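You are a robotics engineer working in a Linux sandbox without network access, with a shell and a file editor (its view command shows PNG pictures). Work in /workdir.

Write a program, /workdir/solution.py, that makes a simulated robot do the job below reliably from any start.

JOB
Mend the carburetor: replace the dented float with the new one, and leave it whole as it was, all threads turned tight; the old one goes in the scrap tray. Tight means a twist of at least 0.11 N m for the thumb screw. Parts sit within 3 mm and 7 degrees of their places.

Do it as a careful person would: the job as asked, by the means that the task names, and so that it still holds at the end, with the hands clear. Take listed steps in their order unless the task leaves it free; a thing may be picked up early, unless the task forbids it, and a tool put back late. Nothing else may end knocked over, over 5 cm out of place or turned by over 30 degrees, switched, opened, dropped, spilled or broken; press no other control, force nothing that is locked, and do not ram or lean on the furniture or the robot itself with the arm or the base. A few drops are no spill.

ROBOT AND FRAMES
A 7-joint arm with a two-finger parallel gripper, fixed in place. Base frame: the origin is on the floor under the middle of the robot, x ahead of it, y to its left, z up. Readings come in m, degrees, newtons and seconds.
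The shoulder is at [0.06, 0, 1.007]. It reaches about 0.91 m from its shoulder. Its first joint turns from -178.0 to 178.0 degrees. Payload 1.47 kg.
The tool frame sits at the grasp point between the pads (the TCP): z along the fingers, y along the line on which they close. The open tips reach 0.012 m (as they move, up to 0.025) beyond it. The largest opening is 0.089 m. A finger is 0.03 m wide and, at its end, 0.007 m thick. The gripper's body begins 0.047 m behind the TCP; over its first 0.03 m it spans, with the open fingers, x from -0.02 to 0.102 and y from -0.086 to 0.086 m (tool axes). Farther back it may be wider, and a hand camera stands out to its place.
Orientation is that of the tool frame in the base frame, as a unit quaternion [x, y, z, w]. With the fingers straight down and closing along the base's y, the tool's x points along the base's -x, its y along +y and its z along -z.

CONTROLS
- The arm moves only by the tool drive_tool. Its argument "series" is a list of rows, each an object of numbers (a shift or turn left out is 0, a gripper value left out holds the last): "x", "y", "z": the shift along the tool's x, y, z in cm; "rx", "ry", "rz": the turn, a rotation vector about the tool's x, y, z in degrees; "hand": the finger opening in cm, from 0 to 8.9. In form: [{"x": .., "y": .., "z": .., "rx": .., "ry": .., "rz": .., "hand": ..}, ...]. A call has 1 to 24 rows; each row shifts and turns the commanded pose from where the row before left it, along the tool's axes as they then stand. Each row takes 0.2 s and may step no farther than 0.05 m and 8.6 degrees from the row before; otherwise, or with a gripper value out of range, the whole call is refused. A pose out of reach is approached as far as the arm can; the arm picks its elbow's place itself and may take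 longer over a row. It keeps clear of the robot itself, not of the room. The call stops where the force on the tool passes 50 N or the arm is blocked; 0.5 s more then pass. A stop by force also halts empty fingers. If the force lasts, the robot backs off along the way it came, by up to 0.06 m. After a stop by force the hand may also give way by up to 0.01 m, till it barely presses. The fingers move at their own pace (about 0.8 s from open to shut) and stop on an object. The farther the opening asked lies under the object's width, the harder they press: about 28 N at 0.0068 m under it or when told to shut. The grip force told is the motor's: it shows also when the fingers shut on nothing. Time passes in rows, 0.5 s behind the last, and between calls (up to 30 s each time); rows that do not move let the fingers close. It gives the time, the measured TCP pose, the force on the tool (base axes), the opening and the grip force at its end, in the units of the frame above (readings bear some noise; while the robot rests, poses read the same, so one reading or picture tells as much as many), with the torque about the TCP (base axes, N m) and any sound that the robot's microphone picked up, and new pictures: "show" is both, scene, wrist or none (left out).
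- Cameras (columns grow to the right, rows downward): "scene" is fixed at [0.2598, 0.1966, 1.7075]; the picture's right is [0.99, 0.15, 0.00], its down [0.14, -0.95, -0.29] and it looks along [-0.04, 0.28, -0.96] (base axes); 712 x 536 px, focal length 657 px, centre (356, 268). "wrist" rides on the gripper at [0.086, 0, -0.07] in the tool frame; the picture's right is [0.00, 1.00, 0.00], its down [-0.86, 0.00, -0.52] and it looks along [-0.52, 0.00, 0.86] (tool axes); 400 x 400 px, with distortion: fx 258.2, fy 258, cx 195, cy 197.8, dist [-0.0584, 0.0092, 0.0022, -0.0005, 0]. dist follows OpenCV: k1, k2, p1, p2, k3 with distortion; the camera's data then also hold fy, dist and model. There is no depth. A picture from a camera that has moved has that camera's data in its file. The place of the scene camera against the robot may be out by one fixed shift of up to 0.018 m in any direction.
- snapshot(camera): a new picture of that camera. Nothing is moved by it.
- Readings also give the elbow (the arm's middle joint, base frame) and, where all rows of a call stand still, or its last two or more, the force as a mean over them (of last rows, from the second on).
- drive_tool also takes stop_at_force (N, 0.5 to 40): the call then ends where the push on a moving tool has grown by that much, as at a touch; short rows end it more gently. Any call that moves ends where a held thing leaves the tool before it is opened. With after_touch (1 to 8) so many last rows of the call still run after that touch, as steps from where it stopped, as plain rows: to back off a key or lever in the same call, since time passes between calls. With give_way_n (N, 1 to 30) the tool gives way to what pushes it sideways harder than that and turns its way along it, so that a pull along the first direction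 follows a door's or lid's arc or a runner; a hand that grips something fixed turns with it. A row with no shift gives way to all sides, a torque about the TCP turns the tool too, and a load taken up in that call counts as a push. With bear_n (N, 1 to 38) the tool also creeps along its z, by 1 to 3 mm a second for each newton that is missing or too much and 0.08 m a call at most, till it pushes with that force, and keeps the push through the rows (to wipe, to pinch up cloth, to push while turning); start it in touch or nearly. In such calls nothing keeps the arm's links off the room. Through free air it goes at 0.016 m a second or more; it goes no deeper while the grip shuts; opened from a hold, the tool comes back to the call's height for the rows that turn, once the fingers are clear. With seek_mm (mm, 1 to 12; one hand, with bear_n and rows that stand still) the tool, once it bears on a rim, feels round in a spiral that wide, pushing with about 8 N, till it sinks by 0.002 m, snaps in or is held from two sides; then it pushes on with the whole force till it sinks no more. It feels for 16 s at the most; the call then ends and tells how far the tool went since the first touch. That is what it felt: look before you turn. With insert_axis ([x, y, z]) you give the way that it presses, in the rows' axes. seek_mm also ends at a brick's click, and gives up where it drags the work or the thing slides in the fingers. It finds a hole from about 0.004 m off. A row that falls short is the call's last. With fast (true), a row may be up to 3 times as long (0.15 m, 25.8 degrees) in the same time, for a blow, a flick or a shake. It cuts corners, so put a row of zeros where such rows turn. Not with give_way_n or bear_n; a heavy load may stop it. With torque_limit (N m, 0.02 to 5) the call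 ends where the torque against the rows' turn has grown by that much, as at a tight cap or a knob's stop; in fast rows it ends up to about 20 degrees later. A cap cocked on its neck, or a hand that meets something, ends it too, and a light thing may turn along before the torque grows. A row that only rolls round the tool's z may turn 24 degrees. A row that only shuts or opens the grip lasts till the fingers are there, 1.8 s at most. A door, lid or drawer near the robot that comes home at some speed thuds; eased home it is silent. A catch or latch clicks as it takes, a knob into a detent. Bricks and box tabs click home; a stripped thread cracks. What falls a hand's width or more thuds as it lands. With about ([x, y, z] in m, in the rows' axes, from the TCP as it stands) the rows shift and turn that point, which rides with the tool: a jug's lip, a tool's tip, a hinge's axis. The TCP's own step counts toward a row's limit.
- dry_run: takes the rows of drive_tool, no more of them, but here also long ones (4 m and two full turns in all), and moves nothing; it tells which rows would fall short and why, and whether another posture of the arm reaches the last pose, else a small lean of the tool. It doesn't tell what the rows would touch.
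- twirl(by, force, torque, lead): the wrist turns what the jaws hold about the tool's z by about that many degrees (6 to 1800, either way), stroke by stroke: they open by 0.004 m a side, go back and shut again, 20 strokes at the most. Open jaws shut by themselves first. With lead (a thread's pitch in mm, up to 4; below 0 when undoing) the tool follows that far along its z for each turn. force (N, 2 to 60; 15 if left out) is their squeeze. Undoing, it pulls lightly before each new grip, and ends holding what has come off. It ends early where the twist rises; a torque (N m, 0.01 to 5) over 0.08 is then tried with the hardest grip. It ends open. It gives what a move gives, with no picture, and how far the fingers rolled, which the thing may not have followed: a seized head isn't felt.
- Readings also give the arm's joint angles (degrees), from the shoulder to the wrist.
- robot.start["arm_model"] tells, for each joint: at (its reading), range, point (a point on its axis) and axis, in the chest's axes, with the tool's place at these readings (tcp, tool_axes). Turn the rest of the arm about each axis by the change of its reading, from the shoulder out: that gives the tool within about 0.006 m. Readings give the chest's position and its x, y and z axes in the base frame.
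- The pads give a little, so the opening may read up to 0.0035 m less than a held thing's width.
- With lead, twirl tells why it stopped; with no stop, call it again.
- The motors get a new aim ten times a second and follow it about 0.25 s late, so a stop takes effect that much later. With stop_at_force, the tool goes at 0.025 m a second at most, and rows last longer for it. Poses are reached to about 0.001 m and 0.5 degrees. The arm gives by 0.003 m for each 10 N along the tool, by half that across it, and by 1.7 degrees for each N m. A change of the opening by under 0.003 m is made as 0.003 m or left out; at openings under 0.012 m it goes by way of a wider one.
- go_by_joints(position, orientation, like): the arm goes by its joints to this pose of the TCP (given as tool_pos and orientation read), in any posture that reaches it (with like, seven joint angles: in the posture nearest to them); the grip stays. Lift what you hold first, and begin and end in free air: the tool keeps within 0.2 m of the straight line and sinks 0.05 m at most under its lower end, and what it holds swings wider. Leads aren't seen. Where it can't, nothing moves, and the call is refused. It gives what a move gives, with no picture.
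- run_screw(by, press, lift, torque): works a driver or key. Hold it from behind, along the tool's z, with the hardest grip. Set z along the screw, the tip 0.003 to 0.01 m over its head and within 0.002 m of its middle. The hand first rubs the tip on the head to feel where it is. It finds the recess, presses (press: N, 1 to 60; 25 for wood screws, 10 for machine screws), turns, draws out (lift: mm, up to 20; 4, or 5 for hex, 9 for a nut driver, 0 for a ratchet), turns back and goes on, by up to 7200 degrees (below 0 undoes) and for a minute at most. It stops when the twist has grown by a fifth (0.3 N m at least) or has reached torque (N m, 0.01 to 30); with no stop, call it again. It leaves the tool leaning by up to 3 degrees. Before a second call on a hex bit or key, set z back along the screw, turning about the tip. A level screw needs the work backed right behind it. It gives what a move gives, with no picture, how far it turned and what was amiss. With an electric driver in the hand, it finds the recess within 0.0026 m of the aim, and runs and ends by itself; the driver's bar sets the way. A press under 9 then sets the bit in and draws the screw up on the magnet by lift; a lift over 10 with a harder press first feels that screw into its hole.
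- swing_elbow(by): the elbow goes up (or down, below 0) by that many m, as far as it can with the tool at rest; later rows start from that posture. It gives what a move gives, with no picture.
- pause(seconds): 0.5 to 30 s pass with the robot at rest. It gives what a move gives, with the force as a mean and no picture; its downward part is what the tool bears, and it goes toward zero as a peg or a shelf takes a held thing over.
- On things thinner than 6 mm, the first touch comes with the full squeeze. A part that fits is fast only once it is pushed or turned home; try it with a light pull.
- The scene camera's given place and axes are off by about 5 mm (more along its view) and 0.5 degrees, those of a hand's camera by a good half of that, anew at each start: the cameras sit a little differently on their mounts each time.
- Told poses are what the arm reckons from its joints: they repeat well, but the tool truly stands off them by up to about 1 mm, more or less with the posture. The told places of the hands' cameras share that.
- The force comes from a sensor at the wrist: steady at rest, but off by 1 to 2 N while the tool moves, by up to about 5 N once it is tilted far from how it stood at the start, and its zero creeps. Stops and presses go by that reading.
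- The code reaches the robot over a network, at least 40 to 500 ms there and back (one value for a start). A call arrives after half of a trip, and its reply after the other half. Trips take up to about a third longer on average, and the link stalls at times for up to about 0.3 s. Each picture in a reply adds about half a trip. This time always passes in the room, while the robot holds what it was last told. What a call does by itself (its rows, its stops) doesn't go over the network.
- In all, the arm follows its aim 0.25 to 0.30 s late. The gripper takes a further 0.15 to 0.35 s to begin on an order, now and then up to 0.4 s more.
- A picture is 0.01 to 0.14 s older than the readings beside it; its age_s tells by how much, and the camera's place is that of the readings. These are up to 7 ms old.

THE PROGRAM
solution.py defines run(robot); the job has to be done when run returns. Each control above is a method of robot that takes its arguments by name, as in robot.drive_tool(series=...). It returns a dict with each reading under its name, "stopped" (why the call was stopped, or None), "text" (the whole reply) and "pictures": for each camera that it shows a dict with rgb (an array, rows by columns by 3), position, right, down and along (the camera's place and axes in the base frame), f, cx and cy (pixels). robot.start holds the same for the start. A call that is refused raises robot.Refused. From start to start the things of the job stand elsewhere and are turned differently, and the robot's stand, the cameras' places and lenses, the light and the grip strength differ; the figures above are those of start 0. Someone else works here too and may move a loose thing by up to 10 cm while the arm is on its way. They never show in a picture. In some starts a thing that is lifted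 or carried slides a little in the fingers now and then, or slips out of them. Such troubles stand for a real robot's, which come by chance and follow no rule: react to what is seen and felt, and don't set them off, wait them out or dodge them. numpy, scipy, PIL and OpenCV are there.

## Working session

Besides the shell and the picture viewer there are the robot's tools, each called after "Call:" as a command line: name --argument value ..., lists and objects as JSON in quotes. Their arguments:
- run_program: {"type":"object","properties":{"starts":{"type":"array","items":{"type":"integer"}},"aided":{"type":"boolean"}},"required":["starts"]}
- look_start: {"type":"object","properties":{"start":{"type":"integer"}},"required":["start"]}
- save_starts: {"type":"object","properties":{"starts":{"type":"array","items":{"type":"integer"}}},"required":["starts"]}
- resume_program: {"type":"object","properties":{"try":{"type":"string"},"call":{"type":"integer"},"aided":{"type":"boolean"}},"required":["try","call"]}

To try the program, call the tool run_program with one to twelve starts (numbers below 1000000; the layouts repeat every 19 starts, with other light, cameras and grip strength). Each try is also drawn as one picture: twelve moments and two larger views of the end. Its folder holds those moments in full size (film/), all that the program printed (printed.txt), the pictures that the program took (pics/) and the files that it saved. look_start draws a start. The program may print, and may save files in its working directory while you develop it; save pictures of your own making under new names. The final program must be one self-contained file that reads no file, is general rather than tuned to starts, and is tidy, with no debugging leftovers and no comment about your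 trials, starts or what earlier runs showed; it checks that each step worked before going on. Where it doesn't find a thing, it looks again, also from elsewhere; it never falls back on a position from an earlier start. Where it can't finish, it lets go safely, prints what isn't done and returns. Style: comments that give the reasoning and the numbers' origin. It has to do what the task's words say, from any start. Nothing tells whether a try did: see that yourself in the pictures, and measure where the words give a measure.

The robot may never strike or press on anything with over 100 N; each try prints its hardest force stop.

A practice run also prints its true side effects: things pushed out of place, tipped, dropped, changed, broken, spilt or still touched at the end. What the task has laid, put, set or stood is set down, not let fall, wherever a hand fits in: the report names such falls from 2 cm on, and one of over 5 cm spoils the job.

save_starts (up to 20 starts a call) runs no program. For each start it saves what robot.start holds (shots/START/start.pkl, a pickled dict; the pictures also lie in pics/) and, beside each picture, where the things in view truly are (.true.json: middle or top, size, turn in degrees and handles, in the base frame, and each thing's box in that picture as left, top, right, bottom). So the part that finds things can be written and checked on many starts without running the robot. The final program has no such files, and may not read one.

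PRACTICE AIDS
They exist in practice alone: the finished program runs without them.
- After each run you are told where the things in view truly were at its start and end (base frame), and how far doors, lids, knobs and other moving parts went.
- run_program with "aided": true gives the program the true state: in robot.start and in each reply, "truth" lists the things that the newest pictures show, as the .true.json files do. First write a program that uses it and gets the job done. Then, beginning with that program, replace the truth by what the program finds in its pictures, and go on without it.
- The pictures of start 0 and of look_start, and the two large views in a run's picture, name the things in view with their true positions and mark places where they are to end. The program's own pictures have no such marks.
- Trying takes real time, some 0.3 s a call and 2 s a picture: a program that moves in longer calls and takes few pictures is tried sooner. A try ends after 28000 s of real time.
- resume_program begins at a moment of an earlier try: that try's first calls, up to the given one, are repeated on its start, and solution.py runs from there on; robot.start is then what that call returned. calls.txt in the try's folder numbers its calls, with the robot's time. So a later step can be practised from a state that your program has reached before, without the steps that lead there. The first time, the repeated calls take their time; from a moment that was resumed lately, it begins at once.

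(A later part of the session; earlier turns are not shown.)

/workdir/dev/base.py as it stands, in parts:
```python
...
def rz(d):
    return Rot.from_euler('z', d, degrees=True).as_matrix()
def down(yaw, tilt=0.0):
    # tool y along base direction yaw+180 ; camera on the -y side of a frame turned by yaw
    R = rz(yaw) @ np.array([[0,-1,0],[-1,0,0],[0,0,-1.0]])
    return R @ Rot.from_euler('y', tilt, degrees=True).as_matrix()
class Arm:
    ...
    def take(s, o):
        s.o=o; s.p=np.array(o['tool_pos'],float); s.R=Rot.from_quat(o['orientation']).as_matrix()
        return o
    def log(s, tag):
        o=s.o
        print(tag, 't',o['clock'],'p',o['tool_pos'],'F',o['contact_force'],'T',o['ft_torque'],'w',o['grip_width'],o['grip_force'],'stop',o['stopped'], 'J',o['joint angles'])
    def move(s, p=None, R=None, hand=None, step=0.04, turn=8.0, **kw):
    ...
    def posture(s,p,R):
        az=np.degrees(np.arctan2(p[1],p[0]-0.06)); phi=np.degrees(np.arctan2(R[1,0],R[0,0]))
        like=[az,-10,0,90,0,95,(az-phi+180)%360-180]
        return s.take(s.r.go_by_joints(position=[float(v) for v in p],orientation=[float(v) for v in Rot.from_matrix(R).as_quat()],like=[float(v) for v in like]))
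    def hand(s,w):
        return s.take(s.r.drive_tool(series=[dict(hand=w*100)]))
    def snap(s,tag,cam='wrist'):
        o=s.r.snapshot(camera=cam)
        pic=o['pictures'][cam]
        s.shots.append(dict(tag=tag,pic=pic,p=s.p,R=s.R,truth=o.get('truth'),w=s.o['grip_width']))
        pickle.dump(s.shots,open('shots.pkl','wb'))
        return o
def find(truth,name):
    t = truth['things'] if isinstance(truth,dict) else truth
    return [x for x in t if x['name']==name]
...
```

View /workdir/v/m.png

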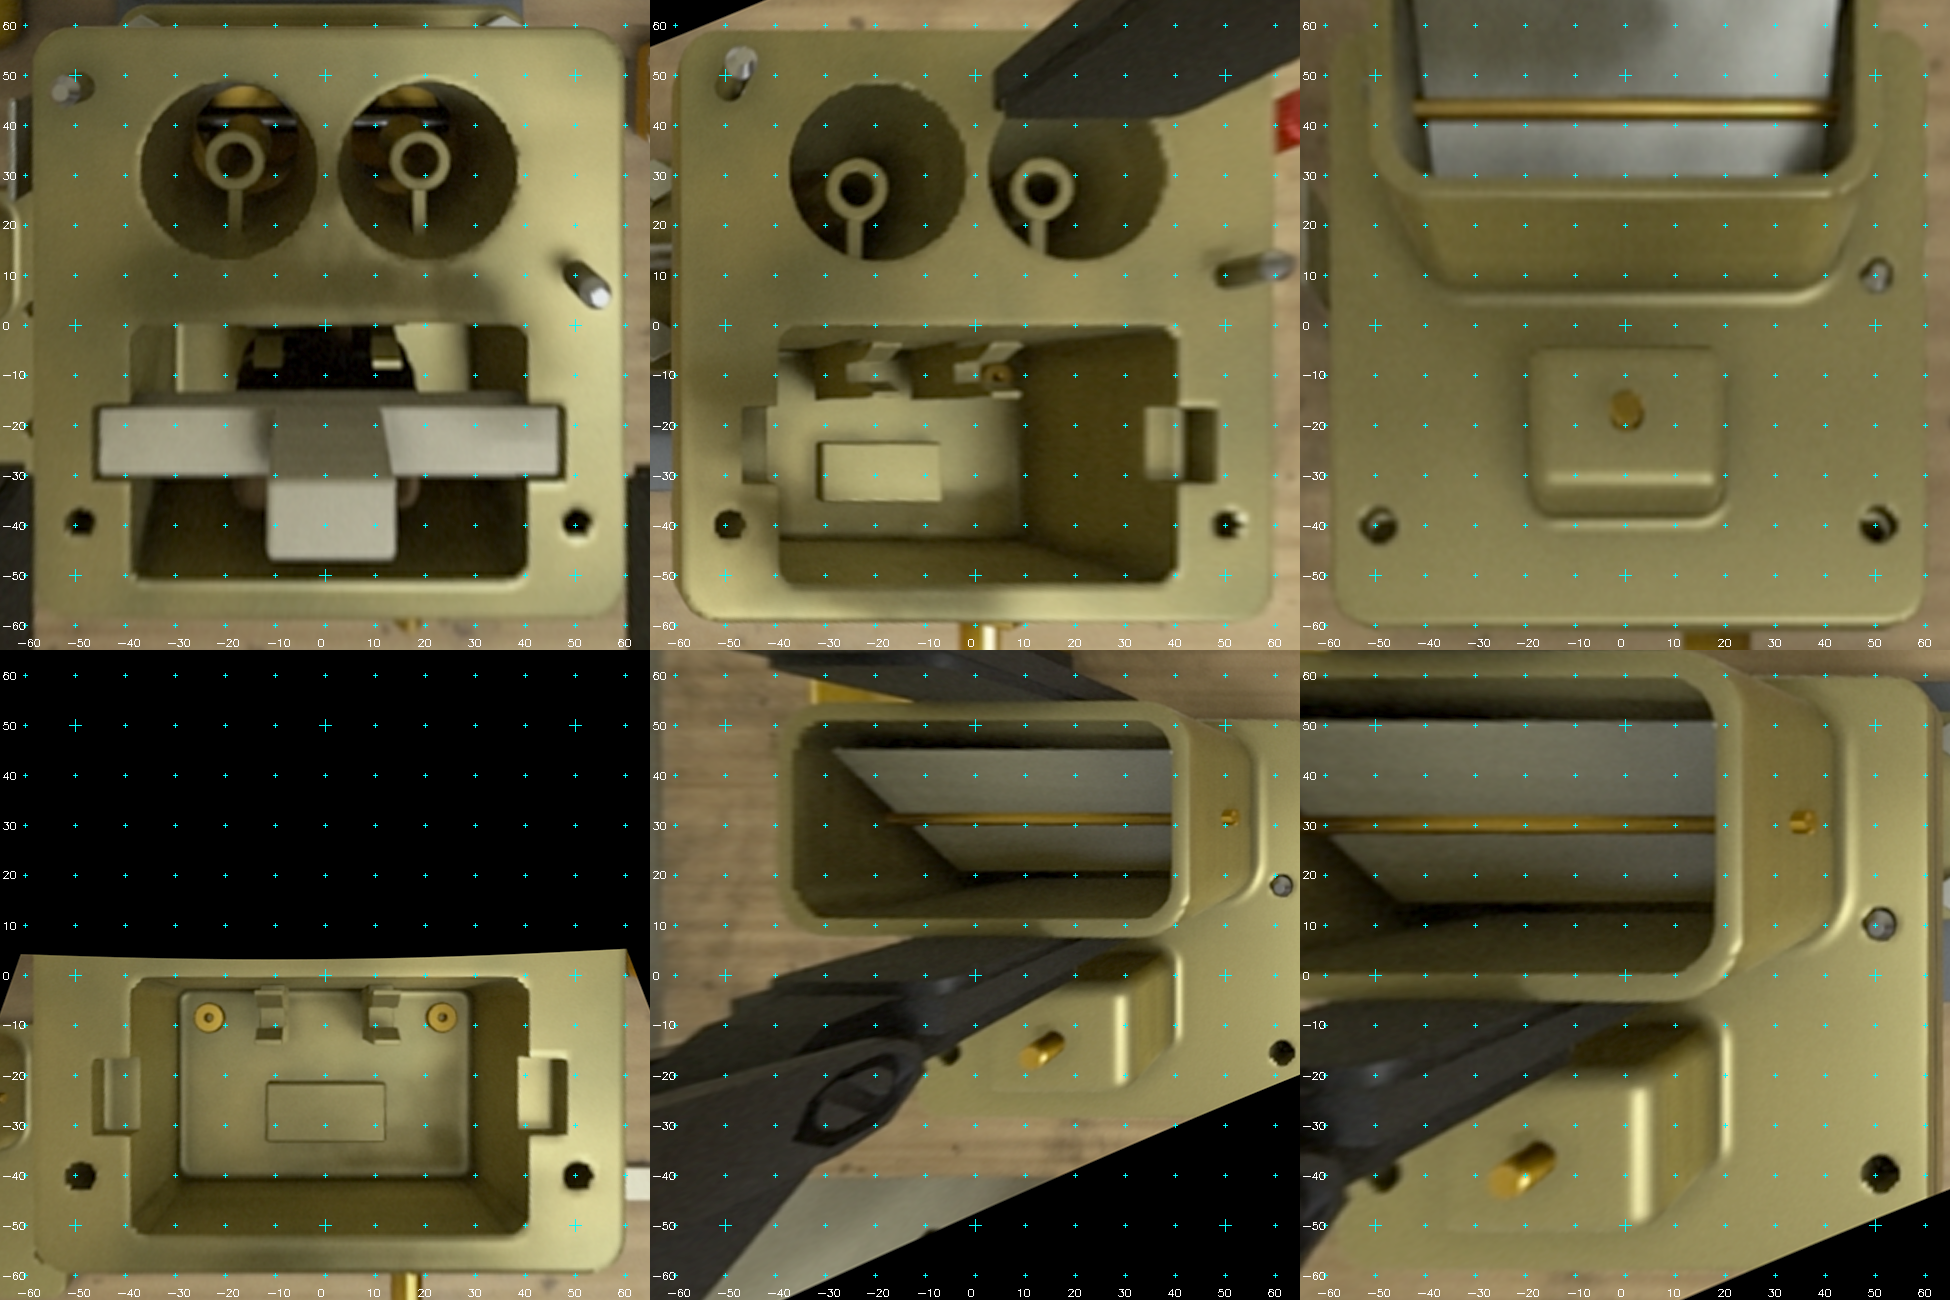

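```bash
cd /workdir; cat dev/base.py > solution.py; cat >> solution.py <<'EOF'
def run(robot):
    np.set_printoptions(precision=4,suppress=True,linewidth=200)
    a=Arm(robot)
    h=find(robot.start['truth'],'air horn')[0]
    f0=find(robot.start['truth'],'new float')[0]
    yaw=h['yaw']; O=np.array(h['centre'][:2]+[0.0])
    W=lambda x,y,z: O+rz(yaw)@np.array([x,y,z])
    F=down(yaw+180)
    a.move([a.p[0],a.p[1],1.13])
    a.posture(W(0,-0.04,1.13),F); a.log('posture')
    a.move(W(0,-0.04,1.08),down(yaw+180,25)); a.snap('survey')
    for turn,tilt,dist in ((0,0,0.10),(0,25,0.10),(70,0,0.06),(70,25,0.12),(140,10,0.08),(-70,25,0.06),(-70,0,0.12),(-140,10,0.08)):
        R=down(yaw+180+turn,tilt)
        if abs(turn-70)>100 and turn==-70 and tilt==25: a.move(W(0,-0.02,1.0),F)
        look=R@np.array([-0.517,0,0.856]); cam=W(0,0,0.85)-look*(0.13+dist)
        a.move(cam-R@np.array([0.086,0,-0.07]),R); a.snap('cal')
    a.move(W(0,-0.02,1.0),down(yaw+180-70)); a.move(W(0,-0.02,1.0),F)
    tgt=a.p+[0.01,0.01,0]; a.move(tgt,F)
    for k in range(3):
        pic=robot.snapshot(camera='wrist')['pictures']['wrist']
        print('settle',(a.p-tgt)*1000,np.degrees(Rot.from_matrix(F.T@a.R).as_rotvec()),pic['position'],pic['along'],a.R.T@(pic['position']-a.p))
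        if k==0: a.take(robot.pause(seconds=0.5))
        else: a.move(tgt,F)
    a.move(W(0,-0.04,1.08),down(yaw+180,25))
    def rel(tag):
        o=a.snap(tag); f=find(o['truth'],'new float')
        if f: f=f[0]; print(tag,a.o['clock'],f['centre'],a.R.T@(np.array(f['centre'])-a.p),f['yaw'],f['tilt'],'w',a.o['grip_width'])
        return f
    f=rel('seen') or f0; print('first',f0['centre'],f0['yaw'])
    for rep in range(3):
        az=np.degrees(np.arctan2(f['centre'][1],f['centre'][0]-0.06))
        ty=f['yaw']+180
        if abs((ty-90-az+180)%360-180)>95: ty+=180
        R=down(ty); c=np.array(f['centre'])+rz(f['yaw'])@[0,-0.0075,0]
        a.move([c[0],c[1],0.95],R,hand=0.06); f2=rel('above')
        if f2 and np.linalg.norm(np.array(f2['centre'])-f['centre'])>0.003: print('MOVED'); f=f2; continue
        cc=rz(yaw).T@(c-O)
        if max(abs(cc[0]),abs(cc[1]))<0.135: print('near carb'); return
        a.move([c[0],c[1],0.80]); f2=rel('low')
        if f2 and np.linalg.norm(np.array(f2['centre'])-f['centre'])>0.003: print('MOVED'); f=f2; continue
        a.move([c[0],c[1],0.749],step=0.01); a.hand(0); rel('grip')
        try:
            a.move([c[0],c[1],0.78]); rel('l1'); a.move([c[0],c[1],0.93]); rel('l2')
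            a.move([c[0]-0.03,c[1]-0.1,0.93]); rel('l3'); a.move([c[0],c[1],0.93]); a.move([c[0],c[1],0.77]); rel('l4')
            a.move([c[0],c[1],0.74],step=0.0015,stop_at_force=3)
        except RuntimeError as e:
            print('ERR',e); rel('lost')
        a.hand(0.06); a.move([a.p[0],a.p[1],0.9]); f=rel('left') or f
EOF
```

```text
(no output)
```

Call:
run_program --starts '[19,20,22,23,24,25,26,29,32,33,34,35]' --aided true

```text
start 19: the program ran to its end; ended at 121 s after 91 calls; force stops 0; side effects: none; picture: runs/009_start19/film.png
truly, at the start (base frame, m): new float middle [0.473, 0.334, 0.73], turned 129.0 degrees; air horn middle [0.344, 0.457, 0.854], turned -45.0 degrees; thumb screw middle [0.28, 0.464, 0.843], turned -45.0 degrees; thumb screw middle [0.351, 0.393, 0.843], turned -45.0 degrees; scrap top [0.251, 0.643, 0.724], turned -64.0 degrees
truly, at the end (base frame, m): new float middle [0.473, 0.335, 0.73], turned 130.0 degrees; air horn middle [0.344, 0.457, 0.854], turned -45.0 degrees; thumb screw middle [0.28, 0.464, 0.843], turned -45.0 degrees; thumb screw middle [0.351, 0.393, 0.843], turned -45.0 degrees; scrap top [0.251, 0.643, 0.724], turned -64.0 degrees; screw block middle [0.53, 0.403, 0.729], turned -45.0 degrees; coil lead middle [0.648, 0.189, 0.816]; lead boot middle [0.54, 0.123, 0.729], turned -46.0 degrees; lead boot middle [0.687, 0.136, 0.865], turned -45.0 degrees; lead boot middle [0.609, 0.098, 0.729], turned 45.0 degrees; leaflet middle [0.572, 0.662, 0.853], turned -54.0 degrees; lead boot middle [0.562, 0.052, 0.729], turned 45.0 degrees; lead boot middle [0.578, -0.011, 0.729], turned 45.0 degrees; scrap tray middle [0.251, 0.643, 0.734], turned -64.0 degrees
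 -0.3679 -0.8547] [ 0.0866 -0.0015 -0.0691]
settle [-0.4  0.2 -0.5] [ 0.0439 -0.1059  0.0776] [0.4011 0.5152 1.0696] [-0.3661 -0.3676 -0.8549] [ 0.0868 -0.0009 -0.0698]
settle [ 0.1 -0.8  0.8] [0.     0.     0.0776] [0.4015 0.5141 1.0707] [-0.3666 -0.3671 -0.8549] [ 0.0868 -0.0008 -0.0694]
seen 44.6 [0.473, 0.334, 0.73] [-0.1077  0.1792  0.334 ] 129.0 0 w 0.0887
first [0.473, 0.334, 0.73] 129.0
above 47.0 [0.473, 0.334, 0.73] [-0.0087  0.0005  0.2214] 129.0 0 w 0.0601
low 49.1 [0.473, 0.334, 0.73] [-0.0079 -0.0016  0.07  ] 129.0 0 w 0.0601
grip 53.8 [0.472, 0.335, 0.731] [-0.0064 -0.0002  0.0182] 129.0 0 w 0.0418
l1 55.4 [0.474, 0.335, 0.762] [-0.0062 -0.0003  0.0183] 129.0 0 w 0.0418
l2 57.4 [0.474, 0.335, 0.911] [-0.0063  0.0003  0.0182] 129.0 0 w 0.0418
l3 59.4 [0.444, 0.235, 0.912] [-0.0059  0.0001  0.0183] 129.0 0 w 0.0418
l4 63.0 [0.474, 0.333, 0.752] [-0.007   0.0002  0.0185] 129.0 0 w 0.0418
left 70.6 [0.474, 0.334, 0.73] [-0.0065  0.0012  0.1704] 129.0 0 w 0.0601
above 72.6 [0.474, 0.334, 0.73] [-0.0073 -0.0006  0.2195] 129.0 0 w 0.0601
low 74.6 [0.474, 0.334, 0.73] [-0.0076  0.      0.0707] 129.0 0 w 0.0601
grip 79.1 [0.474, 0.334, 0.731] [-0.0079  0.      0.0175] 129.0 0 w 0.0418
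l1 80.6 [0.474, 0.334, 0.762] [-0.0065  0.0001  0.0174] 129.0 0 w 0.0418
l2 82.7 [0.475, 0.334, 0.912] [-0.0066 -0.0003  0.0181] 129.0 0 w 0.0418
l3 84.5 [0.444, 0.234, 0.912] [-0.0073  0.0003  0.0174] 129.0 0 w 0.0418
STOP t 88.3 p [0.4806, 0.3385, 0.7748] F [0.1, 0.1, 0.3] T [0.0, 0.02, -0.01] w 0.0028 2.2 stop stopped in row 5: the held thing left the tool; the commanded pose is now the measured one J [49.1, 29.5, -10.9, 111.6, 8.7, 39.8, -6.5]
ERR stopped in row 5: the held thing left the tool; the commanded pose is now the measured one
lost 88.3 [0.473, 0.336, 0.73] [-0.0074 -0.0028  0.0448] 130.0 0 w 0.0028
left 92.2 [0.473, 0.336, 0.73] [-0.0076 -0.0026  0.1708] 130.0 0 w 0.0601
above 93.8 [0.473, 0.336, 0.73] [-0.0072  0.0015  0.2188] 130.0 0 w 0.0601
low 96.0 [0.473, 0.336, 0.73] [-0.008  -0.0002  0.0701] 130.0 0 w 0.0601
grip 100.8 [0.473, 0.335, 0.731] [-0.0076  0.0005  0.0184] 130.0 0 w 0.0418
l1 102.2 [0.474, 0.336, 0.761] [-0.0068  0.0007  0.0184] 130.0 0 w 0.0418
l2 104.4 [0.473, 0.336, 0.912] [-0.0071  0.0001  0.0185] 130.0 0 w 0.0418
l3 106.4 [0.444, 0.237, 0.911] [-0.0072  0.0001  0.0184] 130.0 0 w 0.0418
l4 111.6 [0.474, 0.337, 0.752] [-0.0074  0.0003  0.0189] 130.0 0 w 0.0418
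left 120.1 [0.473, 0.335, 0.73] [-0.0072  0.0022  0.1689] 130.0 0 w 0.0601

start 20: the program ran to its end; ended at 67 s after 54 calls; force stops 0; side effects: none; picture: runs/009_start20/film.png
truly, at the start (base frame, m): new float middle [0.496, -0.225, 0.73], turned 178.0 degrees; air horn middle [0.466, -0.07, 0.854], turned -90.0 degrees; thumb screw middle [0.426, -0.02, 0.843], turned -90.0 degrees; thumb screw middle [0.426, -0.12, 0.843], turned -90.0 degrees; scrap top [0.563, 0.122, 0.724], turned -90.0 degrees; scrap tray middle [0.563, 0.122, 0.734], turned -90.0 degrees
truly, at the end (base frame, m): new float middle [0.431, -0.211, 0.73], turned 177.0 degrees; air horn middle [0.466, -0.07, 0.854], turned -90.0 degrees; thumb screw middle [0.426, -0.02, 0.843], turned -90.0 degrees; thumb screw middle [0.426, -0.12, 0.843], turned -90.0 degrees; screw block middle [0.56, -0.241, 0.729], turned -95.0 degrees; leaflet middle [0.765, -0.072, 0.853], turned -87.0 degrees; scrap tray middle [0.563, 0.122, 0.734], turned -90.0 degrees
posture t 4.5 p [0.4265, -0.07, 1.1299] F [0.5, 0.6, -0.3] T [-0.09, 0.07, 0.01] w 0.0887 0.0 stop None J [-8.8, -19.2, -1.6, 109.5, -0.5, 89.5, -10.2]
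settle [0.5 0.6 0.2] [ 0.3438 -0.     -0.    ] [ 0.5428 -0.0608  1.0699] [-0.5173  0.0069 -0.8558] [ 0.0868  0.001  -0.0698]
settle [0.2 0.4 0.1] [ 0.3438 -0.     -0.    ] [ 0.5426 -0.0611  1.0699] [-0.5169  0.0072 -0.856 ] [ 0.0869  0.0011 -0.0699]
settle [ 0.1 -0.5  0.3] [-0.1146 -0.2292 -0.    ] [ 0.5425 -0.0612  1.0695] [-0.5209  0.0009 -0.8537] [ 0.0866  0.0008 -0.0696]
seen 39.9 [0.496, -0.225, 0.73] [-0.0858  0.1552  0.3455] 178.0 0 w 0.0887
first [0.496, -0.225, 0.73] 178.0
above 43.3 [0.496, -0.225, 0.73] [ 0.0069 -0.0012  0.22  ] 178.0 0 w 0.0599
low 45.0 [0.496, -0.225, 0.73] [0.0083 0.0004 0.0709] 178.0 0 w 0.0599
grip 49.2 [0.434, -0.212, 0.73] [-0.0033  0.062   0.0177] 178.0 0 w 0.0
l1 50.3 [0.434, -0.212, 0.73] [-0.0034  0.0616  0.0504] 178.0 0 w 0.0
l2 52.2 [0.434, -0.212, 0.73] [-0.0036  0.0637  0.2007] 178.0 0 w 0.0
l3 53.7 [0.434, -0.212, 0.73] [-0.1044  0.0366  0.1999] 178.0 0 w 0.0
l4 56.7 [0.434, -0.212, 0.73] [-0.0034  0.0633  0.0402] 178.0 0 w 0.0
left 65.0 [0.431, -0.211, 0.73] [-0.0038  0.0655  0.1709] 177.0 0 w 0.0599
above 66.5 [0.431, -0.211, 0.73] [0.0082 0.0001 0.2195] 177.0 0 w 0.0599
near carb

start 22: the program ran to its end; ended at 136 s after 92 calls; force stops 0; side effects: none; picture: runs/009_start22/film.png
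truly, at the start (base frame, m): new float middle [0.521, 0.211, 0.73], turned 131.0 degrees; air horn middle [0.379, 0.351, 0.854], turned -45.0 degrees; thumb screw middle [0.315, 0.358, 0.843], turned -45.0 degrees; thumb screw middle [0.386, 0.287, 0.843], turned -45.0 degrees; scrap top [0.293, 0.523, 0.724], turned -36.0 degrees; lead boot middle [0.723, 0.03, 0.865], turned -45.0 degrees; coil lead middle [0.683, 0.083, 0.816]; lead boot middle [0.575, 0.016, 0.729], turned -46.0 degrees; lead boot middle [0.598, -0.054, 0.729], turned 45.0 degrees
truly, at the end (base frame, m): new float middle [0.581, 0.177, 0.73], turned 133.0 degrees; air horn middle [0.379, 0.351, 0.854], turned -45.0 degrees; thumb screw middle [0.315, 0.358, 0.843], turned -45.0 degrees; thumb screw middle [0.386, 0.287, 0.843], turned -45.0 degrees; scrap top [0.293, 0.523, 0.724], turned -36.0 degrees; coil lead middle [0.683, 0.083, 0.816]; screw block middle [0.566, 0.297, 0.729], turned -45.0 degrees; lead boot middle [0.723, 0.03, 0.865], turned -45.0 degrees; lead boot middle [0.575, 0.016, 0.729], turned -46.0 degrees; lead boot middle [0.644, -0.008, 0.729], turned 45.0 degrees; lead boot middle [0.598, -0.054, 0.729], turned 45.0 degrees; lead boot middle [0.66, -0.07, 0.729], turned 45.0 degrees; lead boot middle [0.613, -0.117, 0.729], turned 45.0 degrees; leaflet middle [0.572, 0.596, 0.853], turned -39.0 degrees
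posture t 4.9 p [0.3505, 0.323, 1.13] F [0.1, -0.2, 0.0] T [0.03, 0.01, 0.0] w 0.0888 0.2 stop None J [50.6, -7.3, -2.2, 98.2, -0.5, 89.1, 3.4]
settle [0.2 0.5 0. ] [0.1678 0.1935 0.2273] [0.4357 0.4074 1.0695] [-0.3653 -0.3601 -0.8584] [ 0.0854  0.0002 -0.0695]
settle [-0.1  0.5 -0.1] [0.1678 0.1935 0.2273] [0.4357 0.4073 1.0695] [-0.3653 -0.36   -0.8584] [ 0.0856  0.0005 -0.0696]
settle [ 0.6 -1.1 -0.1] [-0.0182 -0.2556 -0.2838] [0.4361 0.4074 1.0688] [-0.3654 -0.3696 -0.8544] [ 0.086   0.0001 -0.0696]
seen 48.5 [0.521, 0.211, 0.73] [-0.1098  0.1998  0.3342] 131.0 0 w 0.0888
first [0.521, 0.211, 0.73] 131.0
above 52.2 [0.521, 0.211, 0.73] [-0.0081  0.0005  0.2216] 131.0 0 w 0.06
low 54.6 [0.521, 0.211, 0.73] [-0.0068 -0.0001  0.0696] 131.0 0 w 0.06
grip 59.3 [0.58, 0.178, 0.73] [0.0155 0.0634 0.0192] 133.0 0 w 0.0
l1 61.8 [0.58, 0.178, 0.73] [0.015  0.0623 0.0491] 133.0 0 w 0.0
l2 64.1 [0.58, 0.178, 0.73] [0.0164 0.0653 0.2002] 133.0 0 w 0.0
l3 66.4 [0.58, 0.178, 0.73] [0.103  0.0082 0.2003] 133.0 0 w 0.0
l4 70.3 [0.58, 0.178, 0.73] [0.0149 0.0626 0.0401] 133.0 0 w 0.0
left 79.5 [0.58, 0.178, 0.73] [0.0156 0.0645 0.1705] 133.0 0 w 0.06
above 81.7 [0.58, 0.178, 0.73] [-0.0071 -0.0003  0.2196] 133.0 0 w 0.06
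low 84.0 [0.58, 0.178, 0.73] [-0.0086 -0.0002  0.0713] 133.0 0 w 0.06
grip 89.0 [0.581, 0.177, 0.731] [-0.0069  0.001   0.017 ] 133.0 0 w 0.042
l1 90.8 [0.581, 0.178, 0.763] [-0.0066  0.0013  0.0171] 133.0 0 w 0.042
l2 93.2 [0.581, 0.178, 0.913] [-0.0063  0.0008  0.0164] 133.0 0 w 0.042
l3 95.2 [0.552, 0.078, 0.913] [-0.0069  0.0009  0.0186] 133.0 0 w 0.042
l4 99.0 [0.58, 0.179, 0.752] [-0.008   0.0005  0.0181] 133.0 0 w 0.042
left 107.4 [0.58, 0.178, 0.73] [-0.0066 -0.0002  0.1702] 133.0 0 w 0.06
above 109.5 [0.58, 0.178, 0.73] [-0.0075  0.0004  0.2196] 133.0 0 w 0.06
low 111.9 [0.58, 0.178, 0.73] [-0.0072 -0.0007  0.0704] 133.0 0 w 0.06
grip 116.9 [0.581, 0.178, 0.731] [-0.007   0.0007  0.0183] 133.0 0 w 0.042
l1 118.8 [0.58, 0.178, 0.761] [-0.0069  0.0009  0.0187] 133.0 0 w 0.042
l2 121.1 [0.581, 0.178, 0.911] [-0.0066  0.0012  0.0184] 133.0 0 w 0.042
l3 123.4 [0.551, 0.078, 0.912] [-0.0069  0.0003  0.0182] 133.0 0 w 0.042
l4 127.4 [0.58, 0.177, 0.747] [-0.0083  0.0006  0.0235] 133.0 1 w 0.042
left 135.2 [0.581, 0.177, 0.73] [-0.0065  0.0027  0.1703] 133.0 0 w 0.06

start 23: the program ran to its end; ended at 123 s after 90 calls; force stops 1, the hardest at 50 N; side effects: none; picture: runs/009_start23/film.png
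truly, at the start (base frame, m): new float middle [0.395, -0.26, 0.73], turned 132.0 degrees; air horn middle [0.466, -0.07, 0.854], turned -90.0 degrees; thumb screw middle [0.426, -0.02, 0.843], turned -90.0 degrees; thumb screw middle [0.426, -0.12, 0.843], turned -90.0 degrees; scrap top [0.454, 0.178, 0.724], turned -71.0 degrees
truly, at the end (base frame, m): new float middle [0.45, -0.188, 0.73], turned 34.0 degrees; air horn middle [0.466, -0.07, 0.854], turned -90.0 degrees; thumb screw middle [0.426, -0.02, 0.843], turned -90.0 degrees; thumb screw middle [0.426, -0.12, 0.843], turned -90.0 degrees; screw block middle [0.56, -0.24, 0.729], turned -90.0 degrees; coil lead middle [0.492, -0.474, 0.816]; lead boot middle [0.368, -0.445, 0.729], turned -91.0 degrees; lead boot middle [0.4, -0.511, 0.729], turned 0.0 degrees; lead boot middle [0.334, -0.511, 0.729], turned 0.0 degrees; lead boot middle [0.367, -0.566, 0.729], turned 0.0 degrees; leaflet middle [0.743, -0.167, 0.853], turned -96.0 degrees
 [ 0.0855  0.0008 -0.0696]
settle [-0.3 -0.1  0. ] [ 0.3438 -0.1146  0.1146] [ 0.5422 -0.0612  1.0701] [-0.5175  0.0046 -0.8557] [ 0.0857  0.0007 -0.0697]
settle [-0.4  0.   0. ] [-0.1146  0.1146  0.1146] [ 0.5416 -0.0605  1.0705] [-0.5142 -0.0018 -0.8577] [ 0.0854  0.0007 -0.0697]
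seen 47.6 [0.395, -0.26, 0.73] [-0.1769  0.1902  0.3027] 132.0 0 w 0.0888
first [0.395, -0.26, 0.73] 132.0
above 50.7 [0.395, -0.26, 0.73] [-0.0071  0.0015  0.2196] 132.0 0 w 0.0601
low 53.1 [0.395, -0.26, 0.73] [-0.0074  0.0001  0.0701] 132.0 0 w 0.0601
grip 58.1 [0.395, -0.26, 0.731] [-0.0075 -0.0002  0.0183] 132.0 0 w 0.042
l1 59.9 [0.394, -0.259, 0.761] [-0.0079 -0.0003  0.0191] 132.0 0 w 0.042
l2 62.2 [0.395, -0.26, 0.912] [-0.0076 -0.      0.0186] 132.0 0 w 0.042
l3 64.4 [0.365, -0.36, 0.91] [-0.0072 -0.0003  0.0193] 132.0 0 w 0.042
l4 68.3 [0.395, -0.26, 0.75] [-0.007  -0.0015  0.0194] 132.0 0 w 0.042
left 76.1 [0.395, -0.259, 0.73] [-0.0074  0.0008  0.1699] 132.0 0 w 0.0601
above 78.0 [0.395, -0.259, 0.73] [-0.0076 -0.0003  0.2203] 132.0 0 w 0.0601
low 80.4 [0.395, -0.259, 0.73] [-0.0063  0.0003  0.0692] 132.0 0 w 0.0601
grip 85.4 [0.394, -0.259, 0.731] [-0.0087 -0.0002  0.0186] 132.0 0 w 0.042
l1 87.1 [0.394, -0.259, 0.761] [-0.0084 -0.0003  0.0188] 132.0 0 w 0.042
l2 89.3 [0.394, -0.26, 0.911] [-0.0079 -0.0001  0.0186] 132.0 0 w 0.042
l3 91.4 [0.365, -0.359, 0.911] [-0.007   0.0002  0.0193] 132.0 0 w 0.042
l4 95.3 [0.394, -0.259, 0.751] [-0.0078 -0.0008  0.019 ] 132.0 0 w 0.042
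left 101.7 [0.393, -0.259, 0.73] [-0.0081 -0.0003  0.1701] 132.0 0 w 0.0605
above 103.6 [0.393, -0.259, 0.73] [-0.009   0.0002  0.2198] 132.0 0 w 0.0601
low 105.8 [0.393, -0.259, 0.73] [-0.0069  0.0008  0.0696] 132.0 0 w 0.0601
grip 110.8 [0.393, -0.259, 0.731] [-0.0078 -0.0005  0.0185] 132.0 0 w 0.042
l1 112.5 [0.392, -0.259, 0.761] [-0.0078 -0.0005  0.0188] 132.0 0 w 0.042
l2 114.7 [0.393, -0.258, 0.911] [-0.0072 -0.0003  0.0187] 132.0 0 w 0.042
l3 116.9 [0.364, -0.359, 0.912] [-0.0062 -0.0004  0.0191] 132.0 0 w 0.042
STOP t 119.2 p [0.3986, -0.2528, 0.9295] F [0.0, -0.1, 0.1] T [0.03, 0.0, -0.01] w 0.0309 0.1 stop stopped in row 3: the held thing left the tool; the commanded pose is now the measured one J [8.9, -9.0, -44.1, 130.4, -7.9, 56.3, -72.5]
ERR stopped in row 3: the held thing left the tool; the commanded pose is now the measured one
lost 119.2 [0.45, -0.188, 0.73] [ 0.0826 -0.0143  0.199 ] 34.0 180 w 0.0309
left 122.7 [0.45, -0.188, 0.73] [ 0.0832 -0.014   0.1697] 34.0 180 w 0.0605

start 24: the program ran to its end; ended at 113 s after 74 calls; force stops 0; side effects: none; picture: runs/009_start24/film.png
truly, at the start (base frame, m): new float middle [0.489, -0.075, 0.73], turned 178.0 degrees; air horn middle [0.466, 0.08, 0.854], turned -90.0 degrees; thumb screw middle [0.426, 0.13, 0.843], turned -90.0 degrees; thumb screw middle [0.426, 0.03, 0.843], turned -90.0 degrees; scrap top [0.551, 0.251, 0.724], turned -95.0 degrees
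truly, at the end (base frame, m): new float middle [0.428, -0.048, 0.73], turned 172.0 degrees; air horn middle [0.466, 0.08, 0.854], turned -90.0 degrees; thumb screw middle [0.426, 0.13, 0.843], turned -90.0 degrees; thumb screw middle [0.426, 0.03, 0.843], turned -90.0 degrees; scrap top [0.551, 0.251, 0.724], turned -95.0 degrees; screw block middle [0.56, -0.09, 0.729], turned -90.0 degrees; coil lead middle [0.492, -0.324, 0.816]; lead boot middle [0.368, -0.295, 0.729], turned -91.0 degrees; lead boot middle [0.482, -0.39, 0.865], turned -90.0 degrees; scrap tray middle [0.551, 0.251, 0.734], turned -95.0 degrees; lead boot middle [0.4, -0.361, 0.729], turned 0.0 degrees; lead boot middle [0.334, -0.361, 0.729], turned 0.0 degrees; lead boot middle [0.367, -0.416, 0.729], turned 0.0 degrees; leaflet middle [0.781, 0.195, 0.853], turned -89.0 degrees
posture t 4.9 p [0.4262, 0.0795, 1.1304] F [0.1, 0.1, 0.1] T [-0.01, 0.0, 0.0] w 0.0887 0.0 stop None J [12.6, -18.7, -0.3, 109.0, 0.0, 89.7, 12.3]
settle [ 0.  -1.1  0.1] [-0.3438  0.      0.2292] [0.5428 0.0901 1.0695] [-0.5158 -0.0029 -0.8567] [ 0.0867 -0.     -0.0697]
settle [-0.2 -1.1 -0.1] [-0.3438  0.1146  0.2292] [0.5427 0.0901 1.0696] [-0.5156 -0.0028 -0.8568] [ 0.0869 -0.     -0.0698]
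settle [0.1 0.4 0.1] [ 0.1146 -0.2292 -0.3438] [0.5434 0.0915 1.0691] [-0.5197 -0.0009 -0.8543] [ 0.0869  0.0004 -0.0696]
seen 50.1 [0.489, -0.075, 0.73] [-0.0917  0.1549  0.3435] 178.0 0 w 0.0887
first [0.489, -0.075, 0.73] 178.0
above 54.2 [0.489, -0.075, 0.73] [ 0.0068 -0.0001  0.2209] 178.0 0 w 0.0601
low 56.6 [0.489, -0.075, 0.73] [ 0.0067 -0.      0.0704] 178.0 0 w 0.0601
grip 61.6 [0.49, -0.075, 0.731] [ 0.0077 -0.001   0.0175] 178.0 0 w 0.0418
l1 63.4 [0.489, -0.076, 0.761] [ 0.0083 -0.0008  0.0184] 178.0 0 w 0.0418
l2 65.8 [0.49, -0.076, 0.912] [ 0.008  -0.0001  0.0178] 178.0 0 w 0.0418
l3 68.2 [0.459, -0.176, 0.912] [ 0.008  -0.0004  0.0183] 178.0 0 w 0.0418
l4 72.1 [0.489, -0.076, 0.752] [0.0083 0.0002 0.018 ] 178.0 0 w 0.0418
left 80.6 [0.489, -0.076, 0.73] [ 0.0076 -0.0014  0.1695] 178.0 0 w 0.0601
above 82.6 [0.489, -0.076, 0.73] [0.0066 0.0005 0.2202] 178.0 0 w 0.0601
low 85.0 [0.489, -0.076, 0.73] [0.0081 0.0009 0.0705] 178.0 0 w 0.0601
grip 90.2 [0.431, -0.049, 0.73] [-0.0173  0.058   0.0181] 176.0 0 w 0.0
l1 92.0 [0.431, -0.049, 0.73] [-0.0175  0.0584  0.0502] 176.0 0 w 0.0
l2 94.4 [0.431, -0.049, 0.73] [-0.0189  0.0583  0.1997] 176.0 0 w 0.0
l3 96.6 [0.431, -0.049, 0.73] [-0.1192  0.0336  0.2   ] 176.0 0 w 0.0
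l4 100.6 [0.431, -0.049, 0.73] [-0.0175  0.0591  0.0408] 176.0 0 w 0.0
left 109.7 [0.428, -0.048, 0.73] [-0.0192  0.0616  0.1694] 172.0 0 w 0.0595
above 111.9 [0.428, -0.048, 0.73] [ 0.0084 -0.0002  0.2204] 172.0 0 w 0.0595
near carb

start 25: the program ran to its end; ended at 125 s after 92 calls; force stops 0; side effects: none; picture: runs/009_start25/film.png
truly, at the start (base frame, m): new float middle [0.384, 0.205, 0.73], turned -34.0 degrees; air horn middle [0.344, 0.386, 0.854], turned -45.0 degrees; thumb screw middle [0.28, 0.393, 0.843], turned -45.0 degrees; thumb screw middle [0.351, 0.322, 0.843], turned -45.0 degrees; scrap top [0.287, 0.611, 0.724], turned -54.0 degrees; lead boot middle [0.687, 0.065, 0.865], turned -45.0 degrees; coil lead middle [0.648, 0.118, 0.816]; lead boot middle [0.54, 0.052, 0.729], turned -46.0 degrees; lead boot middle [0.562, -0.019, 0.729], turned 45.0 degrees; lead boot middle [0.609, 0.028, 0.729], turned 45.0 degrees
truly, at the end (base frame, m): new float middle [0.386, 0.208, 0.73], turned -34.0 degrees; air horn middle [0.344, 0.386, 0.854], turned -45.0 degrees; thumb screw middle [0.28, 0.393, 0.843], turned -45.0 degrees; thumb screw middle [0.351, 0.322, 0.843], turned -45.0 degrees; scrap top [0.287, 0.611, 0.724], turned -54.0 degrees; lead boot middle [0.54, 0.052, 0.729], turned -46.0 degrees; coil lead middle [0.648, 0.118, 0.816]; lead boot middle [0.562, -0.019, 0.729], turned 45.0 degrees; lead boot middle [0.609, 0.028, 0.729], turned 45.0 degrees; lead boot middle [0.687, 0.065, 0.865], turned -45.0 degrees; leaflet middle [0.611, 0.493, 0.853], turned -34.0 degrees; lead boot middle [0.624, -0.035, 0.729], turned 45.0 degrees; lead boot middle [0.578, -0.081, 0.729], turned 45.0 degrees
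posture t 4.8 p [0.3155, 0.3578, 1.1297] F [-0.1, 0.0, 0.0] T [-0.01, -0.01, -0.01] w 0.0887 0.0 stop None J [57.2, -6.3, -2.6, 97.1, -0.1, 89.1, 9.6]
settle [ 0.  -0.2 -0.1] [-0.1059 -0.0439  0.3332] [0.4018 0.4417 1.0693] [-0.3666 -0.3654 -0.8556] [ 0.0855  0.0005 -0.0691]
settle [-0.6 -0.7 -0.7] [-0.1059 -0.0439  0.3332] [0.4017 0.4416 1.0693] [-0.3666 -0.3654 -0.8555] [ 0.0861  0.0005 -0.0697]
settle [0.2 0.3 0.2] [ 0.4054 -0.0802 -0.178 ] [0.4024 0.4422 1.0702] [-0.3693 -0.3642 -0.8551] [ 0.0857  0.0009 -0.0697]
seen 45.2 [0.384, 0.205, 0.73] [-0.2009  0.1555  0.292 ] -34.0 0 w 0.0887
first [0.384, 0.205, 0.73] -34.0
above 47.6 [0.384, 0.205, 0.73] [0.0069 0.0007 0.22  ] -34.0 0 w 0.0601
low 49.8 [0.384, 0.205, 0.73] [0.0076 0.0004 0.0698] -34.0 0 w 0.0601
grip 54.4 [0.385, 0.205, 0.731] [0.008  0.0002 0.0183] -34.0 0 w 0.0418
l1 55.9 [0.384, 0.206, 0.761] [ 0.0083 -0.0003  0.0191] -34.0 0 w 0.0418
l2 58.0 [0.384, 0.206, 0.911] [ 0.0081 -0.0007  0.0192] -34.0 0 w 0.0418
l3 60.1 [0.354, 0.106, 0.91] [ 0.0085 -0.      0.0194] -34.0 0 w 0.0418
l4 65.3 [0.384, 0.207, 0.751] [ 0.0083 -0.0007  0.0195] -34.0 0 w 0.0418
left 73.1 [0.385, 0.206, 0.73] [ 0.0079 -0.      0.1706] -34.0 0 w 0.0601
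above 74.7 [0.385, 0.206, 0.73] [0.0077 0.0006 0.2196] -34.0 0 w 0.0601
low 76.7 [0.385, 0.206, 0.73] [0.0077 0.0002 0.0701] -34.0 0 w 0.0601
grip 81.4 [0.385, 0.206, 0.731] [ 0.0071 -0.      0.018 ] -34.0 0 w 0.0418
l1 82.8 [0.385, 0.206, 0.762] [ 0.008  -0.0002  0.0183] -34.0 0 w 0.0418
l2 85.0 [0.385, 0.207, 0.911] [ 0.0081 -0.0002  0.0187] -34.0 0 w 0.0418
l3 86.8 [0.354, 0.107, 0.911] [ 0.0079 -0.0007  0.0182] -34.0 0 w 0.0418
l4 90.9 [0.385, 0.205, 0.751] [0.0071 0.0002 0.0186] -34.0 0 w 0.0418
left 98.5 [0.385, 0.206, 0.73] [ 0.0078 -0.0001  0.1707] -34.0 0 w 0.0601
above 100.2 [0.385, 0.206, 0.73] [0.0069 0.0003 0.2195] -34.0 0 w 0.0601
low 102.2 [0.385, 0.206, 0.73] [ 0.0077 -0.0003  0.0705] -34.0 0 w 0.0601
grip 106.8 [0.385, 0.206, 0.731] [0.0087 0.0003 0.0174] -34.0 0 w 0.0418
l1 108.3 [0.386, 0.208, 0.763] [ 0.0093 -0.0003  0.0178] -34.0 0 w 0.0418
l2 110.4 [0.386, 0.207, 0.912] [0.0087 0.0001 0.0173] -34.0 0 w 0.0418
l3 112.2 [0.356, 0.108, 0.912] [0.0093 0.0001 0.0178] -34.0 0 w 0.0418
l4 117.5 [0.386, 0.209, 0.747] [ 0.0095 -0.0004  0.0233] -34.0 3 w 0.0418
left 124.8 [0.386, 0.208, 0.73] [0.0095 0.0005 0.1702] -34.0 0 w 0.0601

start 26: the program ran to its end; ended at 97 s after 92 calls; force stops 0; side effects: none; picture: runs/009_start26/film.png
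truly, at the start (base frame, m): new float middle [0.513, 0.247, 0.73], turned -120.0 degrees; air horn middle [0.379, 0.351, 0.854], turned -45.0 degrees; thumb screw middle [0.315, 0.358, 0.843], turned -45.0 degrees; thumb screw middle [0.386, 0.287, 0.843], turned -45.0 degrees; scrap top [0.217, 0.471, 0.724], turned -25.0 degrees
truly, at the end (base frame, m): new float middle [0.512, 0.245, 0.73], turned -120.0 degrees; air horn middle [0.379, 0.351, 0.854], turned -45.0 degrees; thumb screw middle [0.315, 0.358, 0.843], turned -45.0 degrees; thumb screw middle [0.386, 0.287, 0.843], turned -45.0 degrees; scrap top [0.217, 0.471, 0.724], turned -25.0 degrees; screw block middle [0.566, 0.297, 0.729], turned -45.0 degrees; coil lead middle [0.683, 0.083, 0.816]; lead boot middle [0.723, 0.03, 0.865], turned -45.0 degrees; lead boot middle [0.598, -0.054, 0.729], turned 45.0 degrees; lead boot middle [0.66, -0.07, 0.729], turned 45.0 degrees; leaflet middle [0.525, 0.645, 0.853], turned -33.0 degrees; scrap tray middle [0.217, 0.471, 0.734], turned -25.0 degrees; lead boot middle [0.613, -0.117, 0.729], turned 45.0 degrees
posture t 4.3 p [0.3506, 0.3229, 1.1299] F [-0.3, -0.1, 0.0] T [0.02, -0.04, 0.0] w 0.0888 0.0 stop None J [43.7, -7.1, 4.0, 97.9, 0.3, 89.4, 2.7]
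settle [ 0.2 -0.5  0.5] [ 0.0439 -0.1059  0.0776] [0.4352 0.4082 1.0696] [-0.3673 -0.3646 -0.8556] [ 0.0859 -0.0008 -0.07  ]
settle [0.3 0.  0.8] [0.1059 0.0439 0.0776] [0.4351 0.4083 1.0697] [-0.3671 -0.3642 -0.8559] [ 0.0857 -0.0007 -0.0695]
settle [ 0.2  0.1 -0.1] [0.1059 0.0439 0.0776] [0.4352 0.4082 1.069 ] [-0.367  -0.3644 -0.8559] [ 0.0857 -0.0005 -0.0697]
seen 36.2 [0.513, 0.247, 0.73] [-0.0919  0.1682  0.3431] -120.0 0 w 0.0888
first [0.513, 0.247, 0.73] -120.0
above 38.9 [0.513, 0.247, 0.73] [0.0075 0.0002 0.2193] -120.0 0 w 0.06
low 40.4 [0.513, 0.247, 0.73] [0.0081 0.001  0.0706] -120.0 0 w 0.06
grip 44.2 [0.512, 0.247, 0.731] [ 0.0064 -0.      0.0182] -120.0 0 w 0.042
l1 45.1 [0.513, 0.247, 0.762] [ 0.0073 -0.0003  0.0181] -120.0 0 w 0.042
l2 46.6 [0.512, 0.247, 0.912] [ 0.0071 -0.0001  0.0179] -120.0 0 w 0.042
l3 47.9 [0.483, 0.147, 0.911] [0.0075 0.0005 0.0185] -120.0 0 w 0.042
l4 50.8 [0.513, 0.246, 0.751] [0.0072 0.0002 0.019 ] -120.0 0 w 0.042
left 57.5 [0.513, 0.246, 0.73] [ 0.0088 -0.0002  0.1697] -120.0 0 w 0.06
above 58.8 [0.513, 0.246, 0.73] [0.0071 0.0006 0.2196] -120.0 0 w 0.06
low 60.3 [0.513, 0.246, 0.73] [ 0.0074 -0.0002  0.071 ] -120.0 0 w 0.06
grip 64.2 [0.512, 0.246, 0.731] [0.0073 0.0001 0.0173] -120.0 0 w 0.042
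l1 65.0 [0.513, 0.246, 0.762] [ 0.007  -0.0006  0.0179] -120.0 0 w 0.042
l2 66.5 [0.512, 0.247, 0.912] [ 0.0066 -0.0001  0.0174] -120.0 0 w 0.042
l3 67.8 [0.483, 0.146, 0.913] [0.007  0.0003 0.0176] -120.0 0 w 0.042
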